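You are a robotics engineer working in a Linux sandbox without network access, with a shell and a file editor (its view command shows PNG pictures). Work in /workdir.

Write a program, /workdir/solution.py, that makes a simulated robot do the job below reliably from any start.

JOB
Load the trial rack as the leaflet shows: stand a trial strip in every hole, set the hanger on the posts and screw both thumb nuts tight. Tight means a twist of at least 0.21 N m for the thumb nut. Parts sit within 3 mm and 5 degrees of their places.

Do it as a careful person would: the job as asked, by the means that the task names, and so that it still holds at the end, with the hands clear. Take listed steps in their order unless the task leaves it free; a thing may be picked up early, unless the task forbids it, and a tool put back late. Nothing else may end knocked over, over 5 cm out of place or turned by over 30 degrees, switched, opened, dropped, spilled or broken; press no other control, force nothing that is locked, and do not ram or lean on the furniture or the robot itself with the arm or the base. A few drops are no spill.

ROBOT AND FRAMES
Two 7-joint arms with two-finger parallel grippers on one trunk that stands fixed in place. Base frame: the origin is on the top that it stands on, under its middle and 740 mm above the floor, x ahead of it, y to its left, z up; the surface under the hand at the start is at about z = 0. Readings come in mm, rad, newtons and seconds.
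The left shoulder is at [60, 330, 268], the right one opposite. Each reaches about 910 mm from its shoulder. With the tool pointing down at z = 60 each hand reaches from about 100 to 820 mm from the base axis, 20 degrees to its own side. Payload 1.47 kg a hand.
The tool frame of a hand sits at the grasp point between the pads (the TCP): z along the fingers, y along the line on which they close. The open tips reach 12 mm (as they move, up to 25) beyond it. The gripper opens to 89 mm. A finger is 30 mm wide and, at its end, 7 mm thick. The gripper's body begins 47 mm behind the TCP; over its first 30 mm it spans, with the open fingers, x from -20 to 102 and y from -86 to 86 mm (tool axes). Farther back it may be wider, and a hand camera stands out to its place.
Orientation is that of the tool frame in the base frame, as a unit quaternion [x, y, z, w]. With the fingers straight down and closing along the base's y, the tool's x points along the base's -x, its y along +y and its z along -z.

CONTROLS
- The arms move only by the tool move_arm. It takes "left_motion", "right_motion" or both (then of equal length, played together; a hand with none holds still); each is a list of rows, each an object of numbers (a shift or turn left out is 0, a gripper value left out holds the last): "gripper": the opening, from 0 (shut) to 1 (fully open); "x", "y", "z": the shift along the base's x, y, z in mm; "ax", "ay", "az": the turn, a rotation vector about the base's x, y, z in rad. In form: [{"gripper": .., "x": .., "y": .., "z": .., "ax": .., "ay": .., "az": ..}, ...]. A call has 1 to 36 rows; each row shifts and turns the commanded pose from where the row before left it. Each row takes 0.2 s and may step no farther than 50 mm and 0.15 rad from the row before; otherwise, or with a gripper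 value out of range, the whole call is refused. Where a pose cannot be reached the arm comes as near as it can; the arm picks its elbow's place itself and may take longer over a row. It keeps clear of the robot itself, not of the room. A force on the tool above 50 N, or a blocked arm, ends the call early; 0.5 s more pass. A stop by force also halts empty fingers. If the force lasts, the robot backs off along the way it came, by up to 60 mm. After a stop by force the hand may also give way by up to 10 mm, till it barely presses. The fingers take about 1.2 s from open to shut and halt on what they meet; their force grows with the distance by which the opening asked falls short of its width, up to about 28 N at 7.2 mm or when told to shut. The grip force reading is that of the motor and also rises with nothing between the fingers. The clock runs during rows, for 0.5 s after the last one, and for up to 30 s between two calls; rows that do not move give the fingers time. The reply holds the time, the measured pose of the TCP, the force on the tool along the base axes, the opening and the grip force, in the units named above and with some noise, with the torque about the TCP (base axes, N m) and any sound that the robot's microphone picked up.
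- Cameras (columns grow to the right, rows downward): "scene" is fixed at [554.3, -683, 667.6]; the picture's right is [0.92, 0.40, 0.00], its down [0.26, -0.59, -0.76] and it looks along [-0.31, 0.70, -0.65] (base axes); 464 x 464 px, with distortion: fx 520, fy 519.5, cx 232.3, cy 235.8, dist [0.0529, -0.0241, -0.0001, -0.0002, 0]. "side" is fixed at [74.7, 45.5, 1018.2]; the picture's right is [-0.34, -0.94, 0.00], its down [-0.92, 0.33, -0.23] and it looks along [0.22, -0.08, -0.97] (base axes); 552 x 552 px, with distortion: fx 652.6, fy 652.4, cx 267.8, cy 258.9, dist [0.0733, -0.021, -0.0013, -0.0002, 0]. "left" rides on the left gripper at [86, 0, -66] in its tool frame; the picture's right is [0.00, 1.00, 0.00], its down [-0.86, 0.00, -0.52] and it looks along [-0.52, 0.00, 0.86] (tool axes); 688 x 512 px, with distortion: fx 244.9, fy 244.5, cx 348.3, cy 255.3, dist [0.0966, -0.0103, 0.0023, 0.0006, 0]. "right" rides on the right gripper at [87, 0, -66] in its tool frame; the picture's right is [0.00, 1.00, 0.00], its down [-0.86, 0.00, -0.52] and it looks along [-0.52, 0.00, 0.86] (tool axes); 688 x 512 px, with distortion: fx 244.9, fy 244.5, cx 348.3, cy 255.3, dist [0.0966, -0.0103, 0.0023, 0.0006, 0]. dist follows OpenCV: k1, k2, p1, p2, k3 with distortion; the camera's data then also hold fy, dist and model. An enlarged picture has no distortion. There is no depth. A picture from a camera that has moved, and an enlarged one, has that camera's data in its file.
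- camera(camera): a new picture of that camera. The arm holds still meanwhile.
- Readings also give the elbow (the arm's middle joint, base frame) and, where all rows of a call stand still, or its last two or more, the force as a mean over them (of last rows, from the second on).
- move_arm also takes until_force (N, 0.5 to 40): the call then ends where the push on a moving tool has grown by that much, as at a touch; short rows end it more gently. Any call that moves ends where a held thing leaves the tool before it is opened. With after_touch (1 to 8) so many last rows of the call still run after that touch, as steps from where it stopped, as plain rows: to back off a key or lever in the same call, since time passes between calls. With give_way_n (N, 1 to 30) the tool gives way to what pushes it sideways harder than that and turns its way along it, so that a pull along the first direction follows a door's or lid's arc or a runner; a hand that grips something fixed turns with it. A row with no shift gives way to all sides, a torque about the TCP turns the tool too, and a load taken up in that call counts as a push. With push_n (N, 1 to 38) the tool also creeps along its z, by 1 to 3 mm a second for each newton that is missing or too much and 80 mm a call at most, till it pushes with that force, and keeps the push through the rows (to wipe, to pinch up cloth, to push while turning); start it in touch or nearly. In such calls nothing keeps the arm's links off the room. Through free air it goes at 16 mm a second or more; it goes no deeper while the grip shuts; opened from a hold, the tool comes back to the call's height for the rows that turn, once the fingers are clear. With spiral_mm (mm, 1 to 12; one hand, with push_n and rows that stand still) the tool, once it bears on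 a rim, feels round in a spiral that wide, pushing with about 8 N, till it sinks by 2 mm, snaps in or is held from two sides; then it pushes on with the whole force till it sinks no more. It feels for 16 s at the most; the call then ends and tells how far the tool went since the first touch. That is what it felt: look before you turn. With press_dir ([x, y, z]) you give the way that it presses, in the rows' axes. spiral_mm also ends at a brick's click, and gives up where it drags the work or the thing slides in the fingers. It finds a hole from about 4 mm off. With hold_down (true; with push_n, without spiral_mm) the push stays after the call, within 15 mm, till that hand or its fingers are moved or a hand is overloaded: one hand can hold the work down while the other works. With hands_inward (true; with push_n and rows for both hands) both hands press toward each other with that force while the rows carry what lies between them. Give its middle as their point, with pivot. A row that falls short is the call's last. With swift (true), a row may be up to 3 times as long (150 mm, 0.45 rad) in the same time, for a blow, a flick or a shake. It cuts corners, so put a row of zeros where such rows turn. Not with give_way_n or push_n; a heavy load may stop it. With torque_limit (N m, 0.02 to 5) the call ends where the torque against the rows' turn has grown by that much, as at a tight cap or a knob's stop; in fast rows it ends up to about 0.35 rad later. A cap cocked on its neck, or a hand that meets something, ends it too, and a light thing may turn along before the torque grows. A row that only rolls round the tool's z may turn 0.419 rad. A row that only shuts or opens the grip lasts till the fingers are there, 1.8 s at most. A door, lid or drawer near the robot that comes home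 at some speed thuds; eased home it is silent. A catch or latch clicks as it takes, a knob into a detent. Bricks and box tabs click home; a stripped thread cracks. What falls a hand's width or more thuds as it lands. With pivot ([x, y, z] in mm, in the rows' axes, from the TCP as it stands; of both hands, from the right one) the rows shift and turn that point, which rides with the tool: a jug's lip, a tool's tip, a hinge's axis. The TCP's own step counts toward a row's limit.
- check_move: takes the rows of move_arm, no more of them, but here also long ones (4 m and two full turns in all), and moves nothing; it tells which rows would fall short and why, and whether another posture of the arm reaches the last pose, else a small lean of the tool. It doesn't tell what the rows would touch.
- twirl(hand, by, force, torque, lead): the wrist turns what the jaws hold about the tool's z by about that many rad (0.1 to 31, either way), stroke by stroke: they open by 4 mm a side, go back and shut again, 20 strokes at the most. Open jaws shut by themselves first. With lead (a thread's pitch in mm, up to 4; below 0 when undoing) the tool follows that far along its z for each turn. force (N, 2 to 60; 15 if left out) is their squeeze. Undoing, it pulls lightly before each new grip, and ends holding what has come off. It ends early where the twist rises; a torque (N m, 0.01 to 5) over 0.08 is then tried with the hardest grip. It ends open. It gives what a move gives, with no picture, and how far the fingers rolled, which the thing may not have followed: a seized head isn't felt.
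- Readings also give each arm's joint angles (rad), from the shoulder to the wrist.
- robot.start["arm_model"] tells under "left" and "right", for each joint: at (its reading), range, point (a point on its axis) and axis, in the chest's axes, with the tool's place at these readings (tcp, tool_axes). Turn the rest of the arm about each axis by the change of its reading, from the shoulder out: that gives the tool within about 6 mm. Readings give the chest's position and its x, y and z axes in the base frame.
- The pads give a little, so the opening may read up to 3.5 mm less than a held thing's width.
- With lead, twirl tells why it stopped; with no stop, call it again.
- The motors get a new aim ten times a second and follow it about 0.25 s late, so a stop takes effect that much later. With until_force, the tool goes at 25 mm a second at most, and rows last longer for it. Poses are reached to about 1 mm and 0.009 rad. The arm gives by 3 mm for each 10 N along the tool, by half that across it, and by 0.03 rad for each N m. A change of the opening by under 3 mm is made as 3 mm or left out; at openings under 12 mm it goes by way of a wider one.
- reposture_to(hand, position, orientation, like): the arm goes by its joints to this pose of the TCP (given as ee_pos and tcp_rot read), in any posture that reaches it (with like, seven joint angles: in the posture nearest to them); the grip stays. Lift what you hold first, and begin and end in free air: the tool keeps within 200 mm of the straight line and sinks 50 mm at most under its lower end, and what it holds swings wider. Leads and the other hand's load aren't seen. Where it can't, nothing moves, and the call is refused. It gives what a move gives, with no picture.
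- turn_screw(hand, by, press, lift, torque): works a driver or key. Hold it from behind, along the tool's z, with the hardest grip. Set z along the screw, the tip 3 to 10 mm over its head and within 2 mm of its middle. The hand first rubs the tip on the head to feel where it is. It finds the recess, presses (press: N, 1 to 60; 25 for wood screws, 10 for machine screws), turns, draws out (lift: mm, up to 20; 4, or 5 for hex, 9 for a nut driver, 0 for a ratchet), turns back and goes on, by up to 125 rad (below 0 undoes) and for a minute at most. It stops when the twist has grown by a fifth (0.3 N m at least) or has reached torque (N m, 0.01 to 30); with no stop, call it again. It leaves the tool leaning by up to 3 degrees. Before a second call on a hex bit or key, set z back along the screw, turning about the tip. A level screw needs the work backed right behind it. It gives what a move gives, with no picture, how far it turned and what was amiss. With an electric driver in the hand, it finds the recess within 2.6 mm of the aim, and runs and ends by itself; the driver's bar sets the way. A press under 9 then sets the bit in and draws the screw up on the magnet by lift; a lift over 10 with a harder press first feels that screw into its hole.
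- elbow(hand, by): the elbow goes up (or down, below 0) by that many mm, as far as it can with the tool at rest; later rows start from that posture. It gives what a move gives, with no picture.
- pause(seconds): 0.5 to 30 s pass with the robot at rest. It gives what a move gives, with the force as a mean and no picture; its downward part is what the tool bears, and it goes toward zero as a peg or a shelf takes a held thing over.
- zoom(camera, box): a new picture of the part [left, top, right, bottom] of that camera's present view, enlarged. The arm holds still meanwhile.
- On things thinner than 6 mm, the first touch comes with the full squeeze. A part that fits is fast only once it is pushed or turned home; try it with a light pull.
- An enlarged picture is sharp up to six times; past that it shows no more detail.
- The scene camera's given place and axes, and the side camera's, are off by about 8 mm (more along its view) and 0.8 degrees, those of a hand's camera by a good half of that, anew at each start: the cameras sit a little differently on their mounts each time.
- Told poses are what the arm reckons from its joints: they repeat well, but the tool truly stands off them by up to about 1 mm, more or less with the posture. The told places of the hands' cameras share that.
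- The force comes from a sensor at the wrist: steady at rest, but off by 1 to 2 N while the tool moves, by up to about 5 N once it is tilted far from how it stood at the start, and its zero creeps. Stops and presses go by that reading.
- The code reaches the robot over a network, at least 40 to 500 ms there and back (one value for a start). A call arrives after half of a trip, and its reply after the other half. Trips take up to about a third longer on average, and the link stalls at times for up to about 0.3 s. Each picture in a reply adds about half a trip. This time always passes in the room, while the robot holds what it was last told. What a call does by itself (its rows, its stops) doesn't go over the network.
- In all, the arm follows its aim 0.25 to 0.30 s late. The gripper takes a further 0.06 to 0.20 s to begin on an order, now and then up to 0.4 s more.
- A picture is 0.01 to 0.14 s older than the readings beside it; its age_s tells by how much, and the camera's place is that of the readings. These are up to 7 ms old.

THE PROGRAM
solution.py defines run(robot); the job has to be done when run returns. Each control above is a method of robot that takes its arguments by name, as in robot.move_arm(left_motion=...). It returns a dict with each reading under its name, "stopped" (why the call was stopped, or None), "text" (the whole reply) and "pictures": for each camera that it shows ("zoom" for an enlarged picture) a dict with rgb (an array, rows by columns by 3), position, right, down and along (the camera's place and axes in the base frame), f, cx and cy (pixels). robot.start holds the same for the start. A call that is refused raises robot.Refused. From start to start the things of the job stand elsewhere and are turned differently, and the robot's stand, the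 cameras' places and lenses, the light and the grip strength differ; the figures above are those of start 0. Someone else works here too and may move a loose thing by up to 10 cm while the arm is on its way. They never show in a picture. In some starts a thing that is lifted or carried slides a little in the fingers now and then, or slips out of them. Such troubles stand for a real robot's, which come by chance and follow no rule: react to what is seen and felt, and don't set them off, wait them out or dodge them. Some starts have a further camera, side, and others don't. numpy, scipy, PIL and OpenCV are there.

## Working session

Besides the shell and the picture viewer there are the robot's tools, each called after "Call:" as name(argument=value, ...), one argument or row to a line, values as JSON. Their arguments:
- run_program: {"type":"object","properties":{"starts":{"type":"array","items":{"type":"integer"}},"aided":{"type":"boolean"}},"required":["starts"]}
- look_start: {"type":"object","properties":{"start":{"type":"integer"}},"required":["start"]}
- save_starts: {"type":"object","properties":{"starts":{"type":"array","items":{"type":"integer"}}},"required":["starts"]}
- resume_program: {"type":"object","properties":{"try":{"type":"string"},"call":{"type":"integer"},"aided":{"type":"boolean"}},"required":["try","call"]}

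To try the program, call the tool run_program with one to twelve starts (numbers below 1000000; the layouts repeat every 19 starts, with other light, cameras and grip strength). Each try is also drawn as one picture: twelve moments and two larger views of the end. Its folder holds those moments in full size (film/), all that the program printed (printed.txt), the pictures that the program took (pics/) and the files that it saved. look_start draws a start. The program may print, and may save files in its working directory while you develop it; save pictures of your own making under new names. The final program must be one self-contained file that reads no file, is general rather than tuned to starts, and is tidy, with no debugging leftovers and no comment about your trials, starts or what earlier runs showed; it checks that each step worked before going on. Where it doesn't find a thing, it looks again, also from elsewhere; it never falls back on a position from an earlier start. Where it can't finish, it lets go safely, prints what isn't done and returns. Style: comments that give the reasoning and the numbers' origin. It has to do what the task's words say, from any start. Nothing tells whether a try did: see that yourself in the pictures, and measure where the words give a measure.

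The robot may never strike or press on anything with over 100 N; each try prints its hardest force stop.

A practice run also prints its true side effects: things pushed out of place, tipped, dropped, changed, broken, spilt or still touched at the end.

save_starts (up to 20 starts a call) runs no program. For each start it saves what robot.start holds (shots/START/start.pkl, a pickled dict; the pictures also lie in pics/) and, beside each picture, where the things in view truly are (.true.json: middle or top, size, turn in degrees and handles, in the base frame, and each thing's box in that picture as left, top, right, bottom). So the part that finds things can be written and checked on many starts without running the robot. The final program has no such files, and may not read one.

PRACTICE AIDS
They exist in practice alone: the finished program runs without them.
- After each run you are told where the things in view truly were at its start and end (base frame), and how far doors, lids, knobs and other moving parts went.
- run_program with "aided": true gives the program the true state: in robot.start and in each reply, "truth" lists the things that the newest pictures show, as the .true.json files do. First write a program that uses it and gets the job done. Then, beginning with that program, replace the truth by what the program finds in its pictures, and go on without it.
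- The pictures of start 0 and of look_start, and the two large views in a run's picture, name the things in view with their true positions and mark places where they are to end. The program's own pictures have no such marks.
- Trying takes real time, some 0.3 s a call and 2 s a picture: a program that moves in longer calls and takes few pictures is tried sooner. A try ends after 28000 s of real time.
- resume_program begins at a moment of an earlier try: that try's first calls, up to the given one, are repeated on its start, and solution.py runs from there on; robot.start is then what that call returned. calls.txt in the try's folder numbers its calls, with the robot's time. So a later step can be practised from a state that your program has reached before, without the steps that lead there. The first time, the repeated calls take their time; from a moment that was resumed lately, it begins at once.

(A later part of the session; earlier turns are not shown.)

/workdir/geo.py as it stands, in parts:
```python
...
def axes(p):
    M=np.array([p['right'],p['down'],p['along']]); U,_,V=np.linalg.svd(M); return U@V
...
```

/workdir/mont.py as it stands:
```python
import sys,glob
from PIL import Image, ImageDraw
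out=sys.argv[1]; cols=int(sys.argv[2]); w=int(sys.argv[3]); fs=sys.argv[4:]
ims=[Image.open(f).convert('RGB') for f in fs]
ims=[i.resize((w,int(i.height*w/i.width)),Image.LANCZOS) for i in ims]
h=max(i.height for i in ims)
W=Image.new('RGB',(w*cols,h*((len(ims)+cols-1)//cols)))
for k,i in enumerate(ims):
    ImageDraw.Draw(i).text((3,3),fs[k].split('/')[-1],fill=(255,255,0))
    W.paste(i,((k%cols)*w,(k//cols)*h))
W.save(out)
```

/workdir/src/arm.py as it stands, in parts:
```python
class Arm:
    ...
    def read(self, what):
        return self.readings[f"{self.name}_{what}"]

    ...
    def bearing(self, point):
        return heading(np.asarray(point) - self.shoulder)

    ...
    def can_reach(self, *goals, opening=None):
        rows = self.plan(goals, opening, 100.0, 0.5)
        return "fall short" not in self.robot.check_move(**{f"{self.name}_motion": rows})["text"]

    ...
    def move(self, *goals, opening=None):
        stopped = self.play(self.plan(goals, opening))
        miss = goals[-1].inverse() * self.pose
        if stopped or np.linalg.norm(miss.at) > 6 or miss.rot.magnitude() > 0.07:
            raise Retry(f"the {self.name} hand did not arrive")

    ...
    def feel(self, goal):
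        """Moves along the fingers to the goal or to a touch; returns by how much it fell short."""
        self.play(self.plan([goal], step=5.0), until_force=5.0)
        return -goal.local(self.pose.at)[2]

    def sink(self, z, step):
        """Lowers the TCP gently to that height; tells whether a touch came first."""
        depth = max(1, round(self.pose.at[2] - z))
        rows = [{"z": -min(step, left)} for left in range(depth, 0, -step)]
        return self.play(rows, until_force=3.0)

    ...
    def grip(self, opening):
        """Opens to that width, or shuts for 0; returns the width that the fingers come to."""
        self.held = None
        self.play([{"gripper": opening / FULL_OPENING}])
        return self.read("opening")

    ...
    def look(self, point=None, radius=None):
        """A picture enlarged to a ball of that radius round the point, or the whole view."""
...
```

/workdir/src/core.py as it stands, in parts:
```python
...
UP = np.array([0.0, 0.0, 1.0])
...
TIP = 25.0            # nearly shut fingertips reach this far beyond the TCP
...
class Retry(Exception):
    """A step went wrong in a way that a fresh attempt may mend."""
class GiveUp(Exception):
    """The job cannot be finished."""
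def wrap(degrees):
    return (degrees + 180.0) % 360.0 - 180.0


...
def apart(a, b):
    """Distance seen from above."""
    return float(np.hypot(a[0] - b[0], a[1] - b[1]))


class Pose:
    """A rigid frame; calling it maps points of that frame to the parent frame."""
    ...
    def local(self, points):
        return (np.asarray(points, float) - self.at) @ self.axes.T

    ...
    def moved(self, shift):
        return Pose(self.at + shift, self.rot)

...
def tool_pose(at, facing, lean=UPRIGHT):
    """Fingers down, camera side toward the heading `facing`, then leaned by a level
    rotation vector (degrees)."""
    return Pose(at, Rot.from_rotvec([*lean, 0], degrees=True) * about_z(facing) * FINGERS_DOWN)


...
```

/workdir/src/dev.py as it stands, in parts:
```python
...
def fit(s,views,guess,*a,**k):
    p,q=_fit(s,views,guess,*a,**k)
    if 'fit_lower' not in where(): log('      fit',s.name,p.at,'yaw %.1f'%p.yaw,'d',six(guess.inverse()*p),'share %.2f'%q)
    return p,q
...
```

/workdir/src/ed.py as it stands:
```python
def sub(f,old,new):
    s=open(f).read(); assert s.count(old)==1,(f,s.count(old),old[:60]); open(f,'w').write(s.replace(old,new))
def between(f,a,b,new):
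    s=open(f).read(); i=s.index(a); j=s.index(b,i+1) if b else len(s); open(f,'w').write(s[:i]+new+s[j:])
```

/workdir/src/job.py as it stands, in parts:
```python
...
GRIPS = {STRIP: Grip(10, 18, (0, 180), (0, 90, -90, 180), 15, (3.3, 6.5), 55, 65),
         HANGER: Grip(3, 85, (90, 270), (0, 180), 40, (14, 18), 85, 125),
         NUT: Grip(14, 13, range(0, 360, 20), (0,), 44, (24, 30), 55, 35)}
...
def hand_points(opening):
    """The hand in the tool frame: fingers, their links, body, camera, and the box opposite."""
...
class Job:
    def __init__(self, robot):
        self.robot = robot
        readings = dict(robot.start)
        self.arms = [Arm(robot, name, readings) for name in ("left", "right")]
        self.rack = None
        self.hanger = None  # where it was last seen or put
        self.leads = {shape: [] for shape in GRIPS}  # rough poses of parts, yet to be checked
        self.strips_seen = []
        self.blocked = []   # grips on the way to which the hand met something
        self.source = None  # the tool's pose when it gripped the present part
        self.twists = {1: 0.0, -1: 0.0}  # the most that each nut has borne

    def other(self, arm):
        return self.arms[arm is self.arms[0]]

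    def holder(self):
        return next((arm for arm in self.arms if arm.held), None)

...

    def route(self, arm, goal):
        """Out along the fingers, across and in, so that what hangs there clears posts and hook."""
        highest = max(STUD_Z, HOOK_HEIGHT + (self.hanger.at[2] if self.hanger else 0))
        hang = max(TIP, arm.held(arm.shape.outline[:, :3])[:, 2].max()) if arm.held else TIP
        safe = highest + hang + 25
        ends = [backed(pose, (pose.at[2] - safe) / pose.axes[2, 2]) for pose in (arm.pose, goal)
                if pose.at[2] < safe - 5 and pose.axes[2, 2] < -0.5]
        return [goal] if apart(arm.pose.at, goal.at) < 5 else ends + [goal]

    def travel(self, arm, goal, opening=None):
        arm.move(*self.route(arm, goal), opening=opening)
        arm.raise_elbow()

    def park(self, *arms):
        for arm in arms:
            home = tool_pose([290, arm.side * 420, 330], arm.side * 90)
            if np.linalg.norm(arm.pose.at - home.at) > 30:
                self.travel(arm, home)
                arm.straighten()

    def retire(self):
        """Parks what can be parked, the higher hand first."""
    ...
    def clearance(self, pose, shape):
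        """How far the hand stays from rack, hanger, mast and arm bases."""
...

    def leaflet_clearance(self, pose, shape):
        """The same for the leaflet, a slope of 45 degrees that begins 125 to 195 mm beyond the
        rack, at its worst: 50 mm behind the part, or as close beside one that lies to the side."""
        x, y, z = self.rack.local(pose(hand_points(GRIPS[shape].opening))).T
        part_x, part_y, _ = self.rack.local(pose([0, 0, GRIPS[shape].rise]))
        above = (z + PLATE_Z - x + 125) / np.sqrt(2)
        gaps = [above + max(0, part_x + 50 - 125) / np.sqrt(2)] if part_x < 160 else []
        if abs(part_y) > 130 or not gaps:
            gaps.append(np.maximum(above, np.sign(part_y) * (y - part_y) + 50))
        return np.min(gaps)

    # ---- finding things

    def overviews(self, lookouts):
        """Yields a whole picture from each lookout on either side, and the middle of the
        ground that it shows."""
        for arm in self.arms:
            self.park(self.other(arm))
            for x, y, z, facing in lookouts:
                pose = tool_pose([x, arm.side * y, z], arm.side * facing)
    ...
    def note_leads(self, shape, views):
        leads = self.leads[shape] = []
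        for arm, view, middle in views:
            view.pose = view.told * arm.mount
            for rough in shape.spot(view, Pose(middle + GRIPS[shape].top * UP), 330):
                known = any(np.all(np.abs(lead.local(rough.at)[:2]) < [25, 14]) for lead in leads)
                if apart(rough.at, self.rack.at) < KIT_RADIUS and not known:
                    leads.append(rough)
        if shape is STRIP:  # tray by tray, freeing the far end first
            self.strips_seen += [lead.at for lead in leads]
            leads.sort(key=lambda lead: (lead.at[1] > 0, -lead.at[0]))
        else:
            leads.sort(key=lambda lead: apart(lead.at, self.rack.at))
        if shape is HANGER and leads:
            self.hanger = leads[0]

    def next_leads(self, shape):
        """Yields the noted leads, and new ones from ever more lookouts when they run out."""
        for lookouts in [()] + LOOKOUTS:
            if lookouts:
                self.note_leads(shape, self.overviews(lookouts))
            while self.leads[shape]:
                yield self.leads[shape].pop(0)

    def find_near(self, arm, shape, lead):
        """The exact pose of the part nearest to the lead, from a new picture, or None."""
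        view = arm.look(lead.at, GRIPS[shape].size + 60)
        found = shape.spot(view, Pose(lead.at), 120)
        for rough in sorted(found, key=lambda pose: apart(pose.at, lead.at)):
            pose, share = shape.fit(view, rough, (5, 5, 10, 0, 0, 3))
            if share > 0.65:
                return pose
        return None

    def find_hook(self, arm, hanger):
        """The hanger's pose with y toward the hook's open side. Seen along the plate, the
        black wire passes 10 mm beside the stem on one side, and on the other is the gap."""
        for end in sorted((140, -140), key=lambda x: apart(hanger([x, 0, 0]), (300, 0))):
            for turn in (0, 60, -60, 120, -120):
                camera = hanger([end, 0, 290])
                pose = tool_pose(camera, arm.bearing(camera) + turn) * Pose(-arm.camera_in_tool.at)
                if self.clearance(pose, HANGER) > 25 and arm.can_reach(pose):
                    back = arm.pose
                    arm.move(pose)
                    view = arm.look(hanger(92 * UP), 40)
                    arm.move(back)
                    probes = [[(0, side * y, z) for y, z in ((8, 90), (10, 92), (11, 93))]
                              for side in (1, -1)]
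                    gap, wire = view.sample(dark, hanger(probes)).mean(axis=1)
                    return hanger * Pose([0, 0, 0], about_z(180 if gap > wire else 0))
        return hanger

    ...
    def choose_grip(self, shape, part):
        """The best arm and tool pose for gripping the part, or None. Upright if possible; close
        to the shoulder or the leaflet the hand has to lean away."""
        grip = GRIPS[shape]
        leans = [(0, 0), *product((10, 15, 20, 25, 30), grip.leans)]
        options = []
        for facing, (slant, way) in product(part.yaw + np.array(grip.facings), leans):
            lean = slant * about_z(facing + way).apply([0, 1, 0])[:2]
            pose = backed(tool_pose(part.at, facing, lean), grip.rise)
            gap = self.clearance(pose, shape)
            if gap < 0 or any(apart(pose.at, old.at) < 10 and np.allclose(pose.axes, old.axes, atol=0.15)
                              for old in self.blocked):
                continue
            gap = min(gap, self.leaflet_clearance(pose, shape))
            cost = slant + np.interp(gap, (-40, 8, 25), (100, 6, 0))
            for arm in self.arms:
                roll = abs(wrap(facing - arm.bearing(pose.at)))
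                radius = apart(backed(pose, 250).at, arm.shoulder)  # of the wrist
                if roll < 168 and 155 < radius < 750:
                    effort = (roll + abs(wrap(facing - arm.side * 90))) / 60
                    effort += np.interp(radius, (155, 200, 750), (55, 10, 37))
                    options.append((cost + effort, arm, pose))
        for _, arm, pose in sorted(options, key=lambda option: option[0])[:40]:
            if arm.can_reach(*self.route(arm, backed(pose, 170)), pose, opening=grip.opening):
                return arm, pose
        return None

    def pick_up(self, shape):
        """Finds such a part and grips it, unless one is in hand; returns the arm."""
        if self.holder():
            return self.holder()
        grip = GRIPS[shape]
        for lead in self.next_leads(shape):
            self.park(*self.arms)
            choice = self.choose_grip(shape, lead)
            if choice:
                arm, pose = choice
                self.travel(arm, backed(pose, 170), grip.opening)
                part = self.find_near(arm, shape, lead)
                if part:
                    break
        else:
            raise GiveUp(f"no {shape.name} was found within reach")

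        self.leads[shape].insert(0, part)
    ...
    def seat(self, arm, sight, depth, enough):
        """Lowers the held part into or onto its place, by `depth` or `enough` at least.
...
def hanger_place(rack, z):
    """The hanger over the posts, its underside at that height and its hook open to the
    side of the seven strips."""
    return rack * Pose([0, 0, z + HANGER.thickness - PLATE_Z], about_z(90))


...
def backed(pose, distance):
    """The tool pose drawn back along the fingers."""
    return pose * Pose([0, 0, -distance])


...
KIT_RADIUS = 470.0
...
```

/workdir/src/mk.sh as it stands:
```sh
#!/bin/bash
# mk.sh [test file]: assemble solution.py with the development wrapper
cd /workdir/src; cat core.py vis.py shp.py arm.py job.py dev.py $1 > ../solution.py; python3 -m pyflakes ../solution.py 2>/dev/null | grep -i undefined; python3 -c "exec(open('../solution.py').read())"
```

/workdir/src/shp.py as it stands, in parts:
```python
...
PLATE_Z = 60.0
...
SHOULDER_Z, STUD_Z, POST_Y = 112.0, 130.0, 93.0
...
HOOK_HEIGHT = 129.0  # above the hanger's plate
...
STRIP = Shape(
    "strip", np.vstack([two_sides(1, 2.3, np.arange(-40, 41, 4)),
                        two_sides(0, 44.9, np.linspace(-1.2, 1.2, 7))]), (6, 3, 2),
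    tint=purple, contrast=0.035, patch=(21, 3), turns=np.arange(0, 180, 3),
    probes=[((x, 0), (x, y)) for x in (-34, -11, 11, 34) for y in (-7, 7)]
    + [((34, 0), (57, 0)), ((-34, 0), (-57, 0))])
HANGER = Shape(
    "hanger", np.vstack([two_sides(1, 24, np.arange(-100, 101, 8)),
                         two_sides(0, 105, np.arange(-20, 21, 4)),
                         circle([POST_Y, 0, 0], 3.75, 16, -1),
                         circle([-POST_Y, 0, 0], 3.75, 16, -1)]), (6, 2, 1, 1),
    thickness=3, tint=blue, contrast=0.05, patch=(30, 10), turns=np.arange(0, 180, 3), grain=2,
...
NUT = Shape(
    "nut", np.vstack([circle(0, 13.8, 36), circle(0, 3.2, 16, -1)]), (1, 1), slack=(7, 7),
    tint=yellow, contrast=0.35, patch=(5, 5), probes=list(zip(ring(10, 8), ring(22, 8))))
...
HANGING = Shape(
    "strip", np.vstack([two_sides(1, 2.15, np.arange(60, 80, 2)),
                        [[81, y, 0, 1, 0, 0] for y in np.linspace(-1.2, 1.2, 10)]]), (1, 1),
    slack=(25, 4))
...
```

```bash
cd /workdir/src; sed -n 300,700p job.py; cat dev.py
```

```text
        arm = self.holder()
        if arm:
            pose = self.source
            if arm.shape is HANGING:
                pose = tool_pose(pose.at + 65 * UP, arm.bearing(pose.at))
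            self.park(self.other(arm))
            self.travel(arm, backed(pose, 50))
            arm.sink(pose.at[2] - 10, 3)
            arm.grip(arm.read("opening") + 12)
            self.park(arm)

    # ---- fitting

    def seat(self, arm, sight, depth, enough):
        """Lowers the held part into or onto its place, by `depth` or `enough` at least.

        `sight` takes how much higher than expected the last touch came, looks, and returns the
        tool pose that puts the part just at the mouth, and the part's leading point in the tool.
        After a miss the hand lifts off and tries a little to the side."""
        early = 0.0
        offsets = np.vstack([np.zeros((2, 3)), ring(0.8, 6), ring(1.6, 10)])
        for number, offset in enumerate(offsets):
            if number % 4 == 0 or abs(early) > 0.8:
                mouth, point = sight(early)
            level = mouth.at[2]
            arm.move(mouth.moved(offset).at_height(arm.pose.at[2]))
            if not arm.sink(level + 7, 5):
                arm.settle(point, mouth(point) + offset)
                if not arm.sink(level - 4, 1):
                    arm.sink(level - depth - 2, 2)
            sunk = level - arm.pose.at[2]
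            if sunk > enough:
                return
            early = -sunk if sunk < 4 else 0.0
            arm.move(arm.pose.at_height(level + early + 12))
        raise Retry(f"the {arm.shape.name} did not go into place")

    def hand_over(self, giver):
        """A strip lies flat and has to stand, so one hand turns it upright and the other takes
        its top end from above. Returns the arm that then holds it."""
        taker, side = self.other(giver), giver.side
        ahead = np.sign(giver.held.axes[0, 0])  # the end at the camera's side goes down
        lying = Pose([330, side * 190, 250], about_z(side * ahead * 90))
        standing = Pose(lying.at, Rot.from_euler("x", -side * 90, degrees=True) * lying.rot)
        self.park(taker)
        giver.move(*self.route(giver, lying * giver.held.inverse()), standing * giver.held.inverse())
        top = giver.pose(giver.held([-ahead * 45, 0, -1]))
        pose = tool_pose(top + taker.rack.at - giver.rack.at + (TIP - 18) * UP, -side * 90)
        self.travel(taker, backed(pose, 45), 22)
        short = taker.feel(pose)
        low, high = GRIPS[STRIP].widths
        if not low < taker.grip(0) < high:
            taker.grip(22)
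            taker.move(backed(pose, 45))
            raise Retry("the second hand missed the strip")
        taker.held, taker.shape = hanging([1, 0, TIP + 72 + short], 0), HANGING
        giver.grip(GRIPS[STRIP].opening)
        taker.move(pose.moved([0, -side * 100, 0]))
        return taker

    def stand_strip(self, hole):
        arm = self.pick_up(STRIP)
        if arm.shape is STRIP:
            arm = self.hand_over(arm)
        self.park(self.other(arm))
        facing = arm.rack.yaw + arm.side * 90

        def sight(early):
            # Over the rack's centre line the strip's end shows against bare plate.
            camera = (arm.camera_in_tool * arm.mount).at
            backdrop = arm.rack([0, arm.side * np.clip(arm.side * hole[1] - 32, -45, 26), 0])
            end = arm.held([81, 0, 0])
            self.travel(arm, tool_pose(backdrop, facing) * Pose(-end - 0.38 * (end - camera)))
            view = arm.look(arm.pose(end + [15, 0, 0]), 50)
            self.refind_rack(arm, view)
            seen, share = HANGING.fit(view, arm.pose * arm.held, (2, 2, 0, 0, 0, 0))
            if share < 0.75:
                raise Retry("the strip's end did not show clearly")
            # The picture gives the line of sight to the end, and the length its place on it.
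            ray = arm.pose.local(seen([81, 0, 0])) - camera
            end = camera + ray * (end[2] + early - camera[2]) / ray[2]
            tilt = np.degrees(np.arctan2(end[0] - 1, end[2] - TIP + 9))
            tilt -= np.clip(tilt, -1.5, 1.5)  # that much may be the handover's sideways error
            arm.held = hanging(end, tilt)
            end = arm.held([81, 0, -1])
            upright = Pose([0, 0, 0], Rot.from_euler("y", -tilt, degrees=True))
            return tool_pose(arm.rack(hole), facing) * upright * Pose(-end), end

        self.seat(arm, sight, STRIP_DEPTH, 38)
        arm.grip(12.5)
        arm.move(arm.pose.at_height(200))

    def strip_stands(self, hole):
        arm = self.nearest_arm()
        self.travel(arm, tool_pose(arm.rack(hole + 140 * UP), arm.rack.yaw + arm.side * 90))
        view = arm.look(arm.rack(hole), 60)
        probes = hole + np.array([[(x, 0, z) for z in range(14, 30)] for x in (0, -5.5, 5.5)])
        middle, *sides = view.sample(colour, arm.rack(probes)).mean(axis=1)
        return np.linalg.norm(middle - sides, axis=1).min() > 0.2

    def nearest_arm(self):
        arm = min(self.arms, key=lambda arm: apart(arm.pose.at, self.rack.at))
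        self.park(self.other(arm))
        return arm

    def set_hanger(self):
        arm = self.pick_up(HANGER)
        self.hanger = None

        def sight(_):
            self.travel(arm, hanger_place(arm.rack, STUD_Z + 25) * arm.held.inverse())
            view = arm.look(arm.pose(arm.held.at), 100)
            self.refind_rack(arm, view)
            self.refind_held(arm, view, (3, 3, 3, 1, 1, 2))
            return hanger_place(arm.rack, STUD_Z) * arm.held.inverse(), arm.held.at

        self.seat(arm, sight, STUD_Z - SHOULDER_Z, 15)
        self.hanger = hanger_place(arm.rack, SHOULDER_Z)
        arm.grip(36)

    def hanger_sits(self):
        arm = self.nearest_arm()
        place = self.hanger = hanger_place(arm.rack, SHOULDER_Z)
        facing = arm.rack.yaw + (0 if abs(arm.pose.yaw) < 90 else 180)
        self.travel(arm, tool_pose(place(180 * UP), facing) * Pose([50, 0, 0]))
        view = arm.look(place.at - 20 * UP, 100)
        seen, share = HANGER.fit(view, place, (2, 2, 3, 0, 2, 1))
        return share > 0.35 and np.linalg.norm(seen.at - place.at) < 4

    def start_nut(self, end):
        arm = self.pick_up(NUT)
        facing = np.mean(free_arc(arm, end))

        def sight(_):
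            # A little short of the stud, so that the same picture shows both.
            level = Pose([0, 0, 0], arm.held.rot.inv())
            rot = about_z(facing - level.yaw) * level.rot
            stud = Pose(stud_top(arm.rack, end), about_z(facing + 180))
            self.travel(arm, Pose(stud([12, 0, 22]), rot) * Pose(-arm.held([0, 0, -14])))
            view = arm.look(stud([6, 0, 18]), 50)
            self.refind_held(arm, view, (2, 2, 2, 0, 0, 0))
            seen, share = STUD.fit(view, stud, (2, 2, 0, 0, 0, 0))
            bore = arm.held([0, 0, -14])
            return Pose((seen if share > 0.7 else stud).at, rot) * Pose(-bore), bore

        self.seat(arm, sight, 9, 6)
        arm.grip(37)

    def find_nut(self, end):
        """The pose of the nut on the post at that end, or None. The arm from the other side
        looks, because it has the longer stroke for turning that nut."""
        arm = self.arms[end > 0]
        self.park(self.other(arm))
        stud = stud_top(arm.rack, end)
        self.travel(arm, tool_pose(stud + 80 * UP, np.mean(free_arc(arm, end))), 37)
        nut, share = NUT.fit_lower(arm.look(stud, 35), Pose(stud + 8 * UP), (2, 2, 3, 0, 0, 0))
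        return nut if share > 0.6 and apart(nut.at, stud) < 5 else None

    def tighten(self, end):
        arm = self.arms[end > 0]
        nut = self.find_nut(end)
        if not nut:
            raise Retry("the nut did not show on its post")
        first, last = free_arc(arm, end)
        goal = tool_pose(nut.at, first).at_height(SHOULDER_Z + TIP + 7)
        arm.move(backed(goal, 35))
        if arm.feel(goal) > 3:
            raise Retry("the fingers did not go round the nut")
        arm.settle([0, 0, TIP], nut.at)
        for _ in range(int(10 * 360 / (first - last))):
            arm.grip(0)
            snug = arm.turn(last - first, 0.15, torque_limit=0.1)
            arm.grip(37)
            arm.turn((first - arm.pose.yaw + 20) % 360 - 20, 0.4)
            if snug:
                break
        arm.rest()
        zero = arm.read("wrist_torque")[2]
        arm.grip(0)
        for step in range(30):
            arm.turn(-4, 0.03)
            twist = arm.read("wrist_torque")[2] - zero
            self.twists[end] = max(self.twists[end], twist)
            if twist > 0.33 or (step > 8 and twist < 0.08):
                break
        arm.grip(37)

    def nut_tight(self, end):
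        if self.twists[end] < 0.27:
            return False
        nut = self.find_nut(end) or self.find_nut(end)
        if not nut or nut.at[2] > SHOULDER_Z + 17 + 3:
            raise GiveUp("the nut is tight, but it was not seen down on the hanger")
        return True

    def attempt(self, step, done, *arguments):
        """Repeats the step until it is seen to be done. A part that fails twice is gripped anew."""
        for number in range(9):
            try:
                if number and not self.holder() and done(*arguments):
                    return
                if number % 2 == 0:
                    self.put_back()
                if number < 8:
                    step(*arguments)
            except (Retry, self.robot.Refused) as trouble:
                print(f"Trying again: {trouble}.")
                self.retire()
        raise GiveUp("it failed again and again")


def hanging(end, tilt):
    """Tool-frame pose of a strip that hangs with its end there, tilted toward the camera."""
    straight = Rot.from_matrix([[0, 0, 1], [0, -1, 0], [1, 0, 0]])
    return Pose(end, Rot.from_euler("y", tilt, degrees=True) * straight) * Pose([-81, 0, 0])


def hanger_place(rack, z):
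    """The hanger over the posts, its underside at that height and its hook open to the
    side of the seven strips."""
    return rack * Pose([0, 0, z + HANGER.thickness - PLATE_Z], about_z(90))


def stud_top(rack, end):
    return rack([0, end * POST_Y, STUD_Z - PLATE_Z])


def free_arc(arm, end):
    """The longest clockwise run of facings over the post at that end in which the camera stays
    50 degrees from the hook, and the wrist 20 degrees from its stop."""
    outward = arm.bearing(stud_top(arm.rack, end))
    hook = wrap(arm.rack.yaw - end * 90 - outward)
    return max(outward + np.array([(155, hook + 50), (hook - 50, -155)]),
               key=lambda arc: arc[0] - arc[1])


def backed(pose, distance):
    """The tool pose drawn back along the fingers."""
    return pose * Pose([0, 0, -distance])


def carried(pose, before, after):
    """The tool pose, moved along with a part that looks the same after half a turn."""
    turn = about_z(wrap(2 * (after.yaw - before.yaw)) / 2)
    return Pose(after.at, turn) * pose.moved(-before.at)


KIT_RADIUS = 470.0
# TCP places (x, y, z) and facings for the left hand; mirrored for the right.
LOOKOUTS = [[(290, 420, 330, 90), (290, 170, 330, 90)],
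            [(500, 330, 330, 90), (470, 110, 330, 90), (190, 110, 330, 90)],
            [(290, 420, 290, 0), (290, 230, 290, 0), (290, 60, 290, 0)]]


def run(robot):
    job = Job(robot)
    steps = [("finding the rack", job.find_rack, lambda: all(arm.rack for arm in job.arms))]
    steps += [(f"strip {number}", job.stand_strip, job.strip_stands, hole)
              for number, hole in enumerate(HOLES, 1)]
    steps += [("the hanger", job.set_hanger, job.hanger_sits)]
    for name, end in (("left", 1), ("right", -1)):
        steps += [(f"putting on the {name} nut", job.start_nut, job.find_nut, end),
                  (f"tightening the {name} nut", job.tighten, job.nut_tight, end)]
    try:
        while steps:
            job.attempt(*steps[0][1:])
            steps.pop(0)
        print("Done: the rack is loaded and both nuts are tight.")
    except GiveUp as reason:
        print(f"Stopped, because {reason}. Not done: {', '.join(step[0] for step in steps)}.")
    with suppress(Retry, robot.Refused):
        job.put_back()
    job.retire()


# ---------------- development wrapper
import pickle,sys,traceback,builtins,time
np.set_printoptions(precision=2,suppress=True,linewidth=250)
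def log(*a):
    with open('log.txt','a') as f: builtins.print(*a,file=f)
def print(*a): log('PRINT',*a); builtins.print('[%d]'%N[0],*a)
six=lambda p:np.r_[p.at,p.rot.as_rotvec(degrees=True)]
N=[0]; PICS=[]; TRUTH={}; JOB=[]
def where():
    f=sys._getframe(2); o=[]
    while f and f.f_code.co_name not in('run','attempt'): o.append(f.f_code.co_name); f=f.f_back
    return '<'.join(x for x in o if x not in('play','w'))
class Proxy:
    def __init__(s,r): s.r=r; s.start=r.start; s.Refused=r.Refused; s.seen=set(); s.last=r.start; s.note(r.start,True)
    def note(s,r,quiet=False):
        for t in r.get('truth',[]):
            k=(t['name'],tuple(t['centre']),t['yaw'],t['tilt'])
            if k not in s.seen and not quiet: log('      T',*k)
            s.seen.add(k)
    def __getattr__(s,k):
        def call(**kw):
            w=where()
            try: r=getattr(s.r,k)(**kw)
            except Exception as e: log('EXC',k,w,e); raise
            N[0]+=1
            h=kw['hand'] if 'hand' in kw else 'left' if 'left_motion' in kw or kw.get('camera')=='left' else 'right' if 'right_motion' in kw or 'camera' in kw else sys._getframe(1).f_locals['self'].name
            if k=='zoom':
                a=[a for a in JOB[0].arms if a.name==h][0]
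                PICS.append(dict({q:v for q,v in r['pictures']['zoom'].items() if q!='rgb'},n=N[0],cam=h,tag=w,mount=six(a.mount),tool=six(a.pose),held=a.held and six(a.held),rack=a.rack and six(a.rack),truth=r.get('truth'))); log(N[0],'ZOOM',len(PICS)-1,h,w); s.note(r)
            elif k=='check_move': log(N[0],'check',h,r['text'][:170].replace('\n',' ') if 'fall short' in r['text'] else 'ok')
            else:
                P=Pose(r[h+'_ee_pos'],Rot.from_quat(r[h+'_tcp_rot'])); f,l=facing_and_lean(P)
                ex=[x for x in r['text'].split('\n') if x and not x.startswith(('left','right','chest','clock','stopped','truth','head'))]
                log(N[0],'%.0f'%r['clock'],h[0].upper(),w,P.at,'%.1f'%f,l.round(1),'F',*r[h+'_ft_force'],'Tz',r[h+'_wrist_torque'][2],'op',r[h+'_opening'],'q','%.1f,%.1f,%.1f'%tuple(np.array(r[h+'_joint angles'])[[0,2,6]]),'el',*np.round(r[h+'_elbow']).astype(int),'STOP '+r['stopped'][:(70 if 'force on the tool changed' in r['stopped'] else 300)] if r['stopped'] else '',*ex)
            return r
        return call
_fit=Shape.fit
def fit(s,views,guess,*a,**k):
    p,q=_fit(s,views,guess,*a,**k)
    if 'fit_lower' not in where(): log('      fit',s.name,p.at,'yaw %.1f'%p.yaw,'d',six(guess.inverse()*p),'share %.2f'%q)
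    return p,q
Shape.fit=fit
_fl=Shape.fit_lower
def fit_lower(s,views,guess,*a,**k):
    p,q=_fl(s,views,guess,*a,**k); log('      fit',s.name,p.at,'yaw %.1f'%p.yaw,'d',six(guess.inverse()*p),'share %.2f'%q)
    return p,q
Shape.fit_lower=fit_lower
_init=Job.__init__
def init(s,r): _init(s,r); JOB.append(s)
Job.__init__=init
_nl=Job.note_leads
def nl(s,shape,*a):
    r=_nl(s,shape,*a); log('      leads',shape.name,[l.at.round().astype(int).tolist() for l in s.leads[shape]]); return r
Job.note_leads=nl
_run=run
def run(robot):
    t0=time.time()
    try: (globals().get('test') or _run)(Proxy(robot))
    except Exception: print(traceback.format_exc()[-900:])
    finally: pickle.dump(PICS,open('log.pkl','wb')); builtins.print('real %.0f s'%(time.time()-t0))
```

View /workdir/start0/pics/000_scene.png

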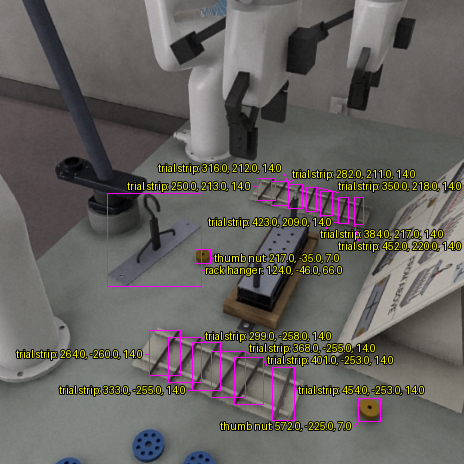

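```bash
cd /workdir; ls; cat L.sh z.sh src/ed.py; ls -d */ | head -50; ls runs 2>/dev/null | tail -30
```

```text
L.sh
a1.py
a2.py
a3.py
a4.py
a5.py
a6.py
base.py
c0left.npy
cal0.pkl
geo.py
kin.py
mont.py
obs5.pkl
pics
runs
shots
show.sh
solution.py
src
start0
v
z.sh
L(){ awk -v a=$2 -v b=$3 '$1 ~ /^[0-9]+$/{n=$1} n>=a&&n<=b' /workdir/runs/$1/log.txt | grep -v "rest<\|straighten\|raise_elbow\|<park\|check .* ok\| 60.0) " | sed 's/ q [-0-9.,]* el [-0-9 ]*/ /; s/Tz [-0-9.]* //; s/<pick_up<[a-z_]*//; s/STOP stopped in row \([0-9]*\) ([a-z ]*): the force on the tool changed.*/TOUCH/; s/  */ /g' | cut -c1-${4:-260}; }
#!/bin/bash
# z.sh cols width run:idx ...
c=$1; w=$2; shift 2; fs=""
for a in "$@"; do r=${a%%:*}; for i in $(echo ${a##*:} | tr , ' '); do fs="$fs $(ls -v /workdir/runs/$r/pics/*zoom.png | sed -n "$((i+1))p")"; done; done
python3 /workdir/mont.py /workdir/v/m1.png $c $w $fs
def sub(f,old,new):
    s=open(f).read(); assert s.count(old)==1,(f,s.count(old),old[:60]); open(f,'w').write(s.replace(old,new))
def between(f,a,b,new):
    s=open(f).read(); i=s.index(a); j=s.index(b,i+1) if b else len(s); open(f,'w').write(s[:i]+new+s[j:])
pics/
runs/
shots/
src/
start0/
v/
020_start54
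020_start55
021_start29
023_start29
024_start49
024_start57
024_start58
024_start59
024_start60
024_start61
024_start65
024_start66
024_start70
024_start73
024_start74
024_start75
025_start77
025_start81
025_start82
025_start83
025_start86
025_start88
025_start89
025_start90
025_start91
025_start92
025_start93
025_start94
026_start82
026_start93
```

```bash
cd /workdir/src; cat seats2.py; python3 seats2.py 025 | cut -c1-220; python3 seats2.py 024 | cut -c1-220; cat t6.py g1.py
```

```text
from ds import *
import sys,re
import numpy as np
W=np.full((700,1400,3),255,np.uint8)
for k in (0,1):
    for r in (1,2): cv2.circle(W,(350+700*k,350),130*r,(200,200,200),1)
    cv2.line(W,(700*k,350),(700*k+700,350),(200,200,200)); cv2.line(W,(700*k+350,0),(700*k+350,700),(200,200,200))
V=lambda s:np.array(s.split(),float)
for d in sorted(glob.glob('../runs/%s_start*'%sys.argv[1])):
    w=''; T=[]
    for l in open(d+'/log.txt'):
        m=re.match(r'\d+ \d+ ([LR]) (\S+) \[(.*?)\] (\S+) \[(.*?)\]',l)
        if 'fit nut' in l and 'sight' in w: bore=P.local(V(l.split('[')[1].split(']')[0])-[0,0,14])
        if 'fit stud' in l: stud=V(l.split('[')[1].split(']')[0])
        if 'fit nut' in l and 'find_nut' in w and T and T[-1][2]<-5:
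            n=about_z(-F).apply(V(l.split('[')[1].split(']')[0])-stud)
            print(d[-2:],A,'op',op,'n',len(T),'bore',bore.round(1),'ok at',pre[:2].round(1),'nut-stud',n[:2].round(1) if A==a else '','touch %.1f'%np.mean([t[2] for t in T[:-1]] or [0])); 
            T[-1]=np.r_[pre[:2],-9]
            for t in T: cv2.circle(W,(int(350+700*(op<26.5)+130*t[0]),int(350-130*t[1])),5,(0,160,0) if t[2]<-5 else (0,0,255),-1)
            T=[]
        if not m: continue
        a,w=m[1],m[2]; P=tool_pose(V(m[3]),float(m[4]),V(m[5]))
        if w=='sink<seat<start_nut':
            t=about_z(-float(m[4])).apply(P(bore)-stud); A=a; F=float(m[4]); op=float(l.split(' op ')[1].split()[0])
            if 'STOP' in l: T.append(t)
            else: pre=t
cv2.imwrite('../v/m1.png',W)
77 L op 27.6 n 1 bore [-0.9  0.8 27.3] ok at [-0.   0.2] nut-stud  touch 0.0
77 R op 28.0 n 1 bore [ 5.7  0.8 28.4] ok at [-0.3  0.1] nut-stud  touch 0.0
81 L op 28.0 n 1 bore [ 2.7 -0.8 28.2] ok at [-0.  -0.2] nut-stud  touch 0.0
81 R op 28.0 n 38 bore [ 1.9 -1.3 27.4] ok at [-0.4  0.3] nut-stud  touch -1.4
82 R op 27.6 n 1 bore [ 0.6  0.9 26.4] ok at [-0.3 -0.1] nut-stud [-0.8  0. ] touch 0.0
82 R op 26.0 n 15 bore [-0.3  0.5 26.9] ok at [-1.4 -0.2] nut-stud  touch -0.4
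83 R op 26.0 n 4 bore [ 1.2  0.3 25.5] ok at [ 1.3 -0.3] nut-stud [0.1 0.7] touch -0.5
83 L op 26.8 n 2 bore [-1.9 -1.2 27.2] ok at [-0.5 -0.2] nut-stud [-0.4  0.5] touch -1.5
88 L op 27.7 n 6 bore [ 0.3 -1.  27.1] ok at [-0.3  0.5] nut-stud  touch -1.1
88 R op 25.9 n 14 bore [-0.4 -0.8 27.6] ok at [-0.7 -1.2] nut-stud  touch -0.3
89 R op 27.9 n 7 bore [-0.8  1.4 27.8] ok at [-0.8  0.3] nut-stud [-0.1  0.4] touch -0.8
89 L op 27.5 n 1 bore [-2.7 -1.  26.7] ok at [-0.4 -0.3] nut-stud [0.5 0.7] touch 0.0
90 L op 28.1 n 2 bore [ 0.1  0.7 27.2] ok at [-0.2 -0.1] nut-stud  touch -1.8
90 L op 28.1 n 2 bore [ 1.2 -1.5 28.7] ok at [-0.1 -0.1] nut-stud [0.9 0.3] touch -1.2
91 R op 25.9 n 7 bore [ 1.5 -0.  28.4] ok at [-0.9  0.6] nut-stud [ 0.4 -0.3] touch -1.0
91 L op 25.6 n 4 bore [-1.   0.3 25.9] ok at [-0.7  0.2] nut-stud [0.3 0.2] touch -0.8
92 R op 27.7 n 1 bore [ 0.7 -0.1 29.5] ok at [ 0.  -0.1] nut-stud [ 0.3 -0.2] touch 0.0
92 R op 28.1 n 1 bore [ 2.9 -0.3 29.8] ok at [-0.1  0.2] nut-stud  touch 0.0
93 L op 26.0 n 5 bore [-1.2 -1.9 27.3] ok at [-0.3  0.7] nut-stud  touch -1.0
93 R op 27.6 n 1 bore [ 2.3 -0.  27.9] ok at [-0.2 -0.5] nut-stud  touch 0.0
94 R op 27.5 n 6 bore [ 1.  -0.4 27.3] ok at [-0.5  0.4] nut-stud [0.1 0.4] touch -0.9
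94 L op 25.8 n 1 bore [ 0.9  1.  26.5] ok at [-0.1 -0.1] nut-stud [-0.  -0.3] touch 0.0
49 L op 28.1 n 2 bore [-0.1  0.1 28.1] ok at [-0.1 -0.1] nut-stud  touch -1.4
49 R op 26.0 n 1 bore [-0.1  0.5 26.8] ok at [-0.5  0. ] nut-stud  touch 0.0
57 R op 27.5 n 6 bore [-0.2 -0.5 27.3] ok at [-0.6  1.2] nut-stud [-0.7  0.9] touch -0.5
57 R op 27.5 n 5 bore [ 0.8  0.6 28.2] ok at [-0.7  0.4] nut-stud  touch -0.6
58 L op 27.7 n 1 bore [-2.3  1.2 26.7] ok at [0.2 0. ] nut-stud  touch 0.0
58 R op 25.8 n 1 bore [ 6.1  0.7 29.3] ok at [-0.4  0.2] nut-stud  touch 0.0
59 L op 27.6 n 1 bore [ 6.1  0.9 26.8] ok at [-0.  -0.6] nut-stud  touch 0.0
59 R op 26.0 n 15 bore [-1.5 -0.7 27.1] ok at [-0.4  0.5] nut-stud  touch -0.1
60 L op 26.0 n 5 bore [-1.1 -0.4 28. ] ok at [-0.2  0.5] nut-stud  touch -1.0
60 L op 28.1 n 4 bore [ 0.2  1.8 27. ] ok at [-1.   0.3] nut-stud [-0.3  1. ] touch -1.2
61 L op 25.9 n 1 bore [ 2.7  1.4 27.2] ok at [-0.3  0.1] nut-stud  touch 0.0
61 R op 25.9 n 1 bore [-1.   0.3 27. ] ok at [-0.3 -0.4] nut-stud  touch 0.0
65 L op 27.5 n 6 bore [ 2.2 -0.8 31.4] ok at [-0.3  0.1] nut-stud  touch -0.7
66 R op 26.8 n 2 bore [-0.6 -0.3 27.4] ok at [-0.3  0. ] nut-stud [-0.1 -0.3] touch -1.5
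66 L op 27.6 n 1 bore [ 6.6  0.9 27. ] ok at [-0.2 -0.3] nut-stud [-0.3 -0.1] touch 0.0
75 R op 28.0 n 1 bore [ 1.1 -0.6 27.3] ok at [ 0.1 -0.1] nut-stud [0.2 0.3] touch 0.0
75 L op 26.0 n 1 bore [ 0.1  1.6 28.2] ok at [-0.2  0.1] nut-stud [0.1 0.2] touch 0.0
def test(robot):
    job = Job(robot)
    job.attempt(job.find_rack, lambda: True)
    L=job.leads[STRIP]; job.leads[STRIP]=[L[0],L[5],L[-1]]
    for hole in HOLES[[0,1,6]]: job.attempt(job.stand_strip, job.strip_stands, hole)
    job.attempt(job.set_hanger, job.hanger_sits)
    for end in (1,-1):
        job.attempt(job.start_nut, job.find_nut, end); job.attempt(job.tighten, job.nut_tight, end)
    job.park(*job.arms); print(job.twists)
import pickle,glob,json
exec(open('../solution.py').read().split('# ---------------- dev')[0])
np.set_printoptions(precision=0,suppress=True)
class R: pass
for s in range(19):
    r=R(); r.start=pickle.load(open(f'../shots/{s}/start.pkl','rb')); r.check_move=lambda **k:{'text':''}
    T={}
    for f in glob.glob(f'../shots/{s}/pics/*.true.json'):
        for t in json.load(open(f))['things']: T[(t['name'],tuple(t['centre']))]=t
    st=np.array([k[1] for k in T if 'strip' in k[0]]); m=st[:,1].mean(); l=st[st[:,1]>m]; rr=st[st[:,1]<m]
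    j=Job(r); j.rack=Pose([round(st[:,0].mean()/50)*50+5,(l[:,1].mean()+rr[:,1].mean())/2,60])
    H=[Pose([*k[1][:2],3],about_z(t['yaw'])) for k,t in T.items() if 'hanger' in k[0]][0]; o=[]
    for k,t in T.items():
        sh=STRIP if 'strip' in k[0] else NUT if 'nut' in k[0] else HANGER
        j.hanger=hanger_place(j.rack,112) if sh is NUT else H
        c=j.choose_grip(sh,Pose([*k[1][:2],15 if sh is STRIP else GRIPS[sh].top],about_z(0 if sh is NUT else t['yaw'])))
        if not c: o.append((k,'NONE')); continue
        f,le=facing_and_lean(c[1]); g=j.clearance(c[1],sh),j.leaflet_clearance(c[1],sh); le=np.linalg.norm(le)
        if sh is not STRIP or le>1 or min(g)<12 or c[0].side*k[1][1]<0: o.append('%s(%d,%d) %s f%d l%d g%d/%d'%(sh.name[0],*k[1][:2],c[0].name[0],f,round(le),min(g[0],99),min(g[1],99)))
    print(s,*o,sep=' | ')
```

```bash
cd /workdir/src; cp job.py job_v2.py; cat > e.py <<'EOF'
from ed import *
f='job.py'
sub(f,"        self.strips_seen = []\n","")
sub(f,"            self.strips_seen += [lead.at for lead in leads]\n","")
between(f,"    def route(self","    def travel",'''    def route(self, arm, goal):
        """Out along the fingers, across and in."""
        if apart(arm.pose.at, goal.at) < 5:
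            return [goal]
        safe = self.safe_height(arm, arm.pose, goal)
        return [backed_to(pose, safe) for pose in (arm.pose, goal)
                if pose.at[2] < safe - 5 and pose.axes[2, 2] < -0.5] + [goal]

    def safe_height(self, arm, *poses):
        """At which the fingers, and what hangs from them, clear posts, hook and leaflet."""
        hook = HOOK_HEIGHT + (self.hanger.at[2] if self.hanger else 0)
        hang = max(TIP, arm.held(arm.shape.outline[:, :3])[:, 2].max()) if arm.held else TIP
        return max(STUD_Z, hook, *map(self.leaflet_height, poses)) + hang + 25

    def leaflet_height(self, pose):
        """The highest that the leaflet can be under the fingers. The camera stands farther out,
        but also higher, which comes to 20 mm more."""
        beyond = self.rack.local(pose.at)[0] - LEAFLET_FOOT if self.rack else LEAFLET_TOP
        return min(beyond + 35, LEAFLET_TOP)

''')
between(f,"    def leaflet_clearance","    # ---- finding",'''    def leaflet_clearance(self, pose, shape):
        """The same for the leaflet at its worst: 50 mm behind the part, or as close beside one
        that lies to the side."""
        x, y, z = self.rack.local(pose(hand_points(GRIPS[shape].opening))).T
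        part_x, part_y, _ = self.rack.local(pose([0, 0, GRIPS[shape].rise]))
        above = (z + PLATE_Z - x + LEAFLET_FOOT) / np.sqrt(2)
        gaps = [above + max(0, part_x + 50 - LEAFLET_FOOT) / np.sqrt(2)] if part_x < 160 else []
        if abs(part_y) > 130 or not gaps:
            gaps.append(np.maximum(above, np.sign(part_y) * (y - part_y) + 50))
        return np.min(gaps)

''')
sub(f,'''                known = any(np.all(np.abs(lead.local(rough.at)[:2]) < [25, 14]) for lead in leads)
                if apart(rough.at, self.rack.at) < KIT_RADIUS and not known:
''','''                if self.is_loose(rough) and not any(same_part(lead, rough) for lead in leads):
''')
sub(f,'''    def next_leads(''','''    def is_loose(self, part):
        """Whether it lies in this workplace, and not in the rack."""
        x, y, _ = np.abs(self.rack.local(part.at))
        return np.hypot(x, y) < KIT_RADIUS and (x > 31 or y > 105)

    def next_leads(''')
sub(f,'''            if share > 0.65:
                return pose
''','''            # A picture of the part on the leaflet would not fit at the table's height.
            if share > 0.65 and abs(pose.at[2] - GRIPS[shape].top) < 15 and self.is_loose(pose):
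                return pose
''')
sub(f,'''                if self.clearance(pose, HANGER) > 25 and arm.can_reach(pose):
''','''                gap = min(self.clearance(pose, HANGER), pose.at[2] - TIP - self.leaflet_height(pose))
                if gap > 25 and arm.can_reach(pose):
''')
sub(f,"np.interp(radius, (155, 200, 750), (55, 10, 37))","np.interp(radius, (155, 205, 212, 750), (100, 55, 10, 37))")
sub(f,'''            if arm.can_reach(*self.route(arm, backed(pose, 170)), pose, opening=grip.opening):
                return arm, pose
''','''            above = backed_to(pose, max(self.safe_height(arm, pose), backed(pose, 170).at[2]))
            if arm.can_reach(*self.route(arm, above), pose, opening=grip.opening):
                return arm, above, pose
''')
sub(f,'''        """The best arm and tool pose for gripping the part, or None. Upright if possible; close
        to the shoulder or the leaflet the hand has to lean away."""''','''        """The best arm for gripping the part with its tool poses above it and at it, or None.
        Upright if possible; close to the shoulder or the leaflet the hand has to lean away."""''')
between(f,"                arm, pose = choice","    # ---- fitting",'''                arm, above, pose = choice
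                self.travel(arm, above, grip.opening)
                part = self.find_near(arm, shape, lead)
                if part:
                    break
        else:
            raise GiveUp(f"no {shape.name} was found within reach")

        # Until the part is in place, this is where the next attempt looks first.
        self.leads[shape] = [part] + [old for old in self.leads[shape] if not same_part(part, old)]
        if apart(part.at, lead.at) > 20 or abs(wrap(2 * (part.yaw - lead.yaw))) > 30:
            raise Retry(f"the {shape.name} is not where it was seen")
        if shape is HANGER:
            part = self.hanger = self.find_hook(arm, part)
        self.reach_in(arm, carried(pose, lead, part), grip.hover)
        part, share = shape.fit(arm.look(part.at, grip.size), part, (3, 3, 3, 0, 0, 2))
        if share < 0.6:
            raise Retry(f"the {shape.name} has moved")
        # A tray's rails are 46 mm apart and a finger is 30 wide, so it lands on one when the
        # strip lies off centre. Where no shift helps, the fingertips are on the table.
        for shift in (0, 5, -5, 0) if shape is STRIP else (0,):
            goal = carried(pose, lead, part).moved(shift * part.axes[0])
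            arm.move(backed(goal, grip.hover - 5))
            if self.reach_in(arm, goal, 0) < 3:
                break
        if not grip.widths[0] < arm.grip(0) < grip.widths[1]:
            arm.grip(grip.opening)
            self.blocked.append(goal)
            raise Retry(f"the {shape.name} was not gripped squarely")
        # The pads centre the part and square it up.
        arm.held = Pose(arm.pose.local(part.at) * [1, 0, 1], goal.rot.inv() * part.rot)
        arm.shape, self.source = shape, goal
        return arm

    def reach_in(self, arm, goal, hover):
        """Goes gently to a grip, or to above it; returns by how much the hand fell short."""
        short = arm.feel(backed(goal, hover))
        if short > 8:
            self.blocked.append(goal)
            raise Retry("the hand met something on its way to a part")
        return short

    def put_back(self):
        """Lets go of the part in hand, if any, where it was picked up."""
        arm = self.holder()
        if arm:
            pose = self.source
            if arm.shape is HANGING:
                pose = tool_pose(pose.at + 65 * UP, arm.bearing(pose.at))
            self.park(self.other(arm))
            self.travel(arm, backed(pose, 50))
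            arm.sink(pose.at[2] - 10, 3)
            arm.grip(arm.read("opening") + 12)
            self.park(arm)

''')
sub(f,"        arm.grip(12.5)\n","        self.leads[STRIP].pop(0)\n        arm.grip(12.5)\n")
sub(f,"        self.hanger = hanger_place(arm.rack, SHOULDER_Z)\n        arm.grip(36)","        self.leads[HANGER].pop(0)\n        self.hanger = hanger_place(arm.rack, SHOULDER_Z)\n        arm.grip(36)")
sub(f,"        self.seat(arm, sight, 9, 6)\n","        self.seat(arm, sight, 9, 6)\n        self.leads[NUT].pop(0)\n")
sub(f,"place = self.hanger = hanger_place","place = hanger_place")
sub(f,'''        return share > 0.35 and np.linalg.norm(seen.at - place.at) < 4
''','''        if share < 0.35 or np.linalg.norm(seen.at - place.at) > 4:
            return False
        self.hanger = place
        return True
''')
sub(f,'''            return Pose((seen if share > 0.7 else stud).at, rot) * Pose(-bore), bore''','''            # The nut's rounded rim makes it look half a millimetre farther off than it is.
            return Pose((seen if share > 0.7 else stud)([0.45, -0.15, 0]), rot) * Pose(-bore), bore''')
sub(f,'''def carried(''','''def backed_to(pose, z):
    return backed(pose, (pose.at[2] - z) / pose.axes[2, 2])


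def same_part(a, b):
    """Strips lie 34 mm apart in their trays."""
    return np.all(np.abs(a.local(b.at)[:2]) < [25, 14])


def carried(''')
sub(f,"KIT_RADIUS = 470.0\n","KIT_RADIUS = 470.0\nLEAFLET_FOOT, LEAFLET_TOP = 125.0, 230.0\n")
EOF
python3 e.py && ./mk.sh && python3 g1.py | cut -c1-260
```

```text
0 | h(124,-46) r f-13 l0 g32/99 | n(217,-35) r f-80 l0 g75/99 | n(572,-225) r f-80 l10 g99/91
1 | s(198,214) l f89 l10 g63/99 | s(232,211) l f90 l10 g77/99 | s(220,-259) r f-90 l10 g89/99 | s(249,-258) r f-92 l10 g83/99 | h(169,-38) r f-178 l0 g33/99 | n(148,144) l f20 l10 g83/99 | n(109,-233) r f59 l25 g53/99
2 | s(201,216) l f92 l10 g62/99 | s(228,211) l f92 l10 g77/99 | s(205,-261) r f-98 l15 g90/99 | s(246,-254) r f-97 l10 g78/99 | h(204,-51) r f176 l0 g67/99 | n(234,103) l f160 l15 g69/99 | n(112,-82) r f20 l0 g39/99
3 | s(248,264) l f89 l10 g81/99 | h(188,-34) r f-50 l0 g98/99 | n(474,5) l f0 l0 g79/99 | n(194,128) l f40 l0 g76/99
4 | s(248,264) l f89 l10 g80/99 | h(201,-9) r f-147 l0 g68/99 | n(442,142) l f-19 l0 g67/99 | n(90,-157) r f40 l10 g52/99
5 | s(198,214) l f89 l10 g63/99 | s(232,211) l f90 l10 g78/99 | s(210,-261) r f-89 l15 g97/99 | s(247,-255) r f-86 l10 g79/99 | h(199,-34) r f-176 l0 g62/99 | n(107,-183) r f40 l15 g75/99 | n(96,95) l f0 l0 g36/99
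6 | s(251,-312) r f-95 l10 g99/99 | h(230,-100) r f-179 l0 g94/99 | n(259,41) r f119 l0 g82/99 | n(159,-91) r f0 l0 g69/99
7 | s(248,264) l f89 l10 g80/99 | h(251,37) l f-179 l0 g99/99 | n(196,195) l f20 l10 g95/99 | n(489,-77) r f0 l0 g95/99
8 | s(249,265) l f85 l10 g79/99 | h(235,29) l f-178 l0 g99/99 | n(209,193) l f40 l10 g82/99 | n(437,85) l f0 l10 g91/99
9 | s(252,-261) r f-90 l10 g86/99 | h(113,-135) r f-72 l10 g10/99 | n(599,234) l f99 l15 g99/89 | n(460,-119) r f0 l0 g69/99
10 | s(248,314) l f89 l10 g99/99 | h(205,54) l f154 l0 g68/99 | n(377,428) l f20 l0 g99/99 | n(462,87) l f0 l0 g70/99
11 | s(198,214) l f89 l10 g63/99 | s(232,211) l f90 l10 g78/99 | s(215,-258) r f-92 l10 g84/99 | s(256,-255) r f-94 l10 g80/99 | h(158,11) l f177 l0 g21/99 | n(129,209) l f-20 l20 g99/99 | n(40,-147) r f40 l10 g24/99
12 | s(248,264) l f89 l10 g80/99 | h(134,-104) r f-73 l0 g59/99 | n(221,145) l f40 l0 g75/99 | n(411,-284) r f-40 l0 g99/99
13 | s(215,-358) r f-92 l15 g95/99 | s(249,-358) r f-92 l10 g99/99 | h(131,-179) l f-5 l0 g34/99 | n(169,10) l f40 l0 g75/99 | n(392,-218) r f-59 l0 g74/99
14 | s(248,314) l f89 l10 g99/99 | h(249,63) l f177 l0 g99/99 | n(183,269) l f0 l20 g99/99 | n(140,49) l f59 l0 g52/99
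15 | s(215,-308) r f-92 l15 g92/99 | s(249,-308) r f-92 l10 g99/99 | h(171,-41) r f-173 l0 g33/99 | n(363,303) l f0 l0 g99/99 | n(69,-163) l f0 l0 g34/99
16 | s(170,-359) r f-92 l25 g88/99 | s(199,-358) r f-92 l20 g98/99 | s(238,-355) r f-83 l10 g96/99 | s(267,-353) r f-95 l10 g77/99 | h(140,-55) r f0 l0 g49/99 | n(69,-217) r f59 l25 g47/99 | n(377,-177) r f0 l0 g83/99
17 | s(215,-308) r f-92 l15 g92/99 | s(249,-308) r f-92 l10 g99/99 | h(176,-61) r f179 l0 g41/99 | n(407,34) l f59 l0 g80/99 | n(68,-180) l f40 l0 g31/99
18 | s(198,214) l f89 l10 g63/99 | s(225,210) l f87 l10 g75/99 | s(210,-259) r f-95 l15 g97/99 | s(249,-258) r f-92 l10 g83/99 | h(183,-39) r f158 l0 g45/99 | n(428,-4) r f0 l0 g83/99 | n(94,112) l f0 l0 g47/99
```

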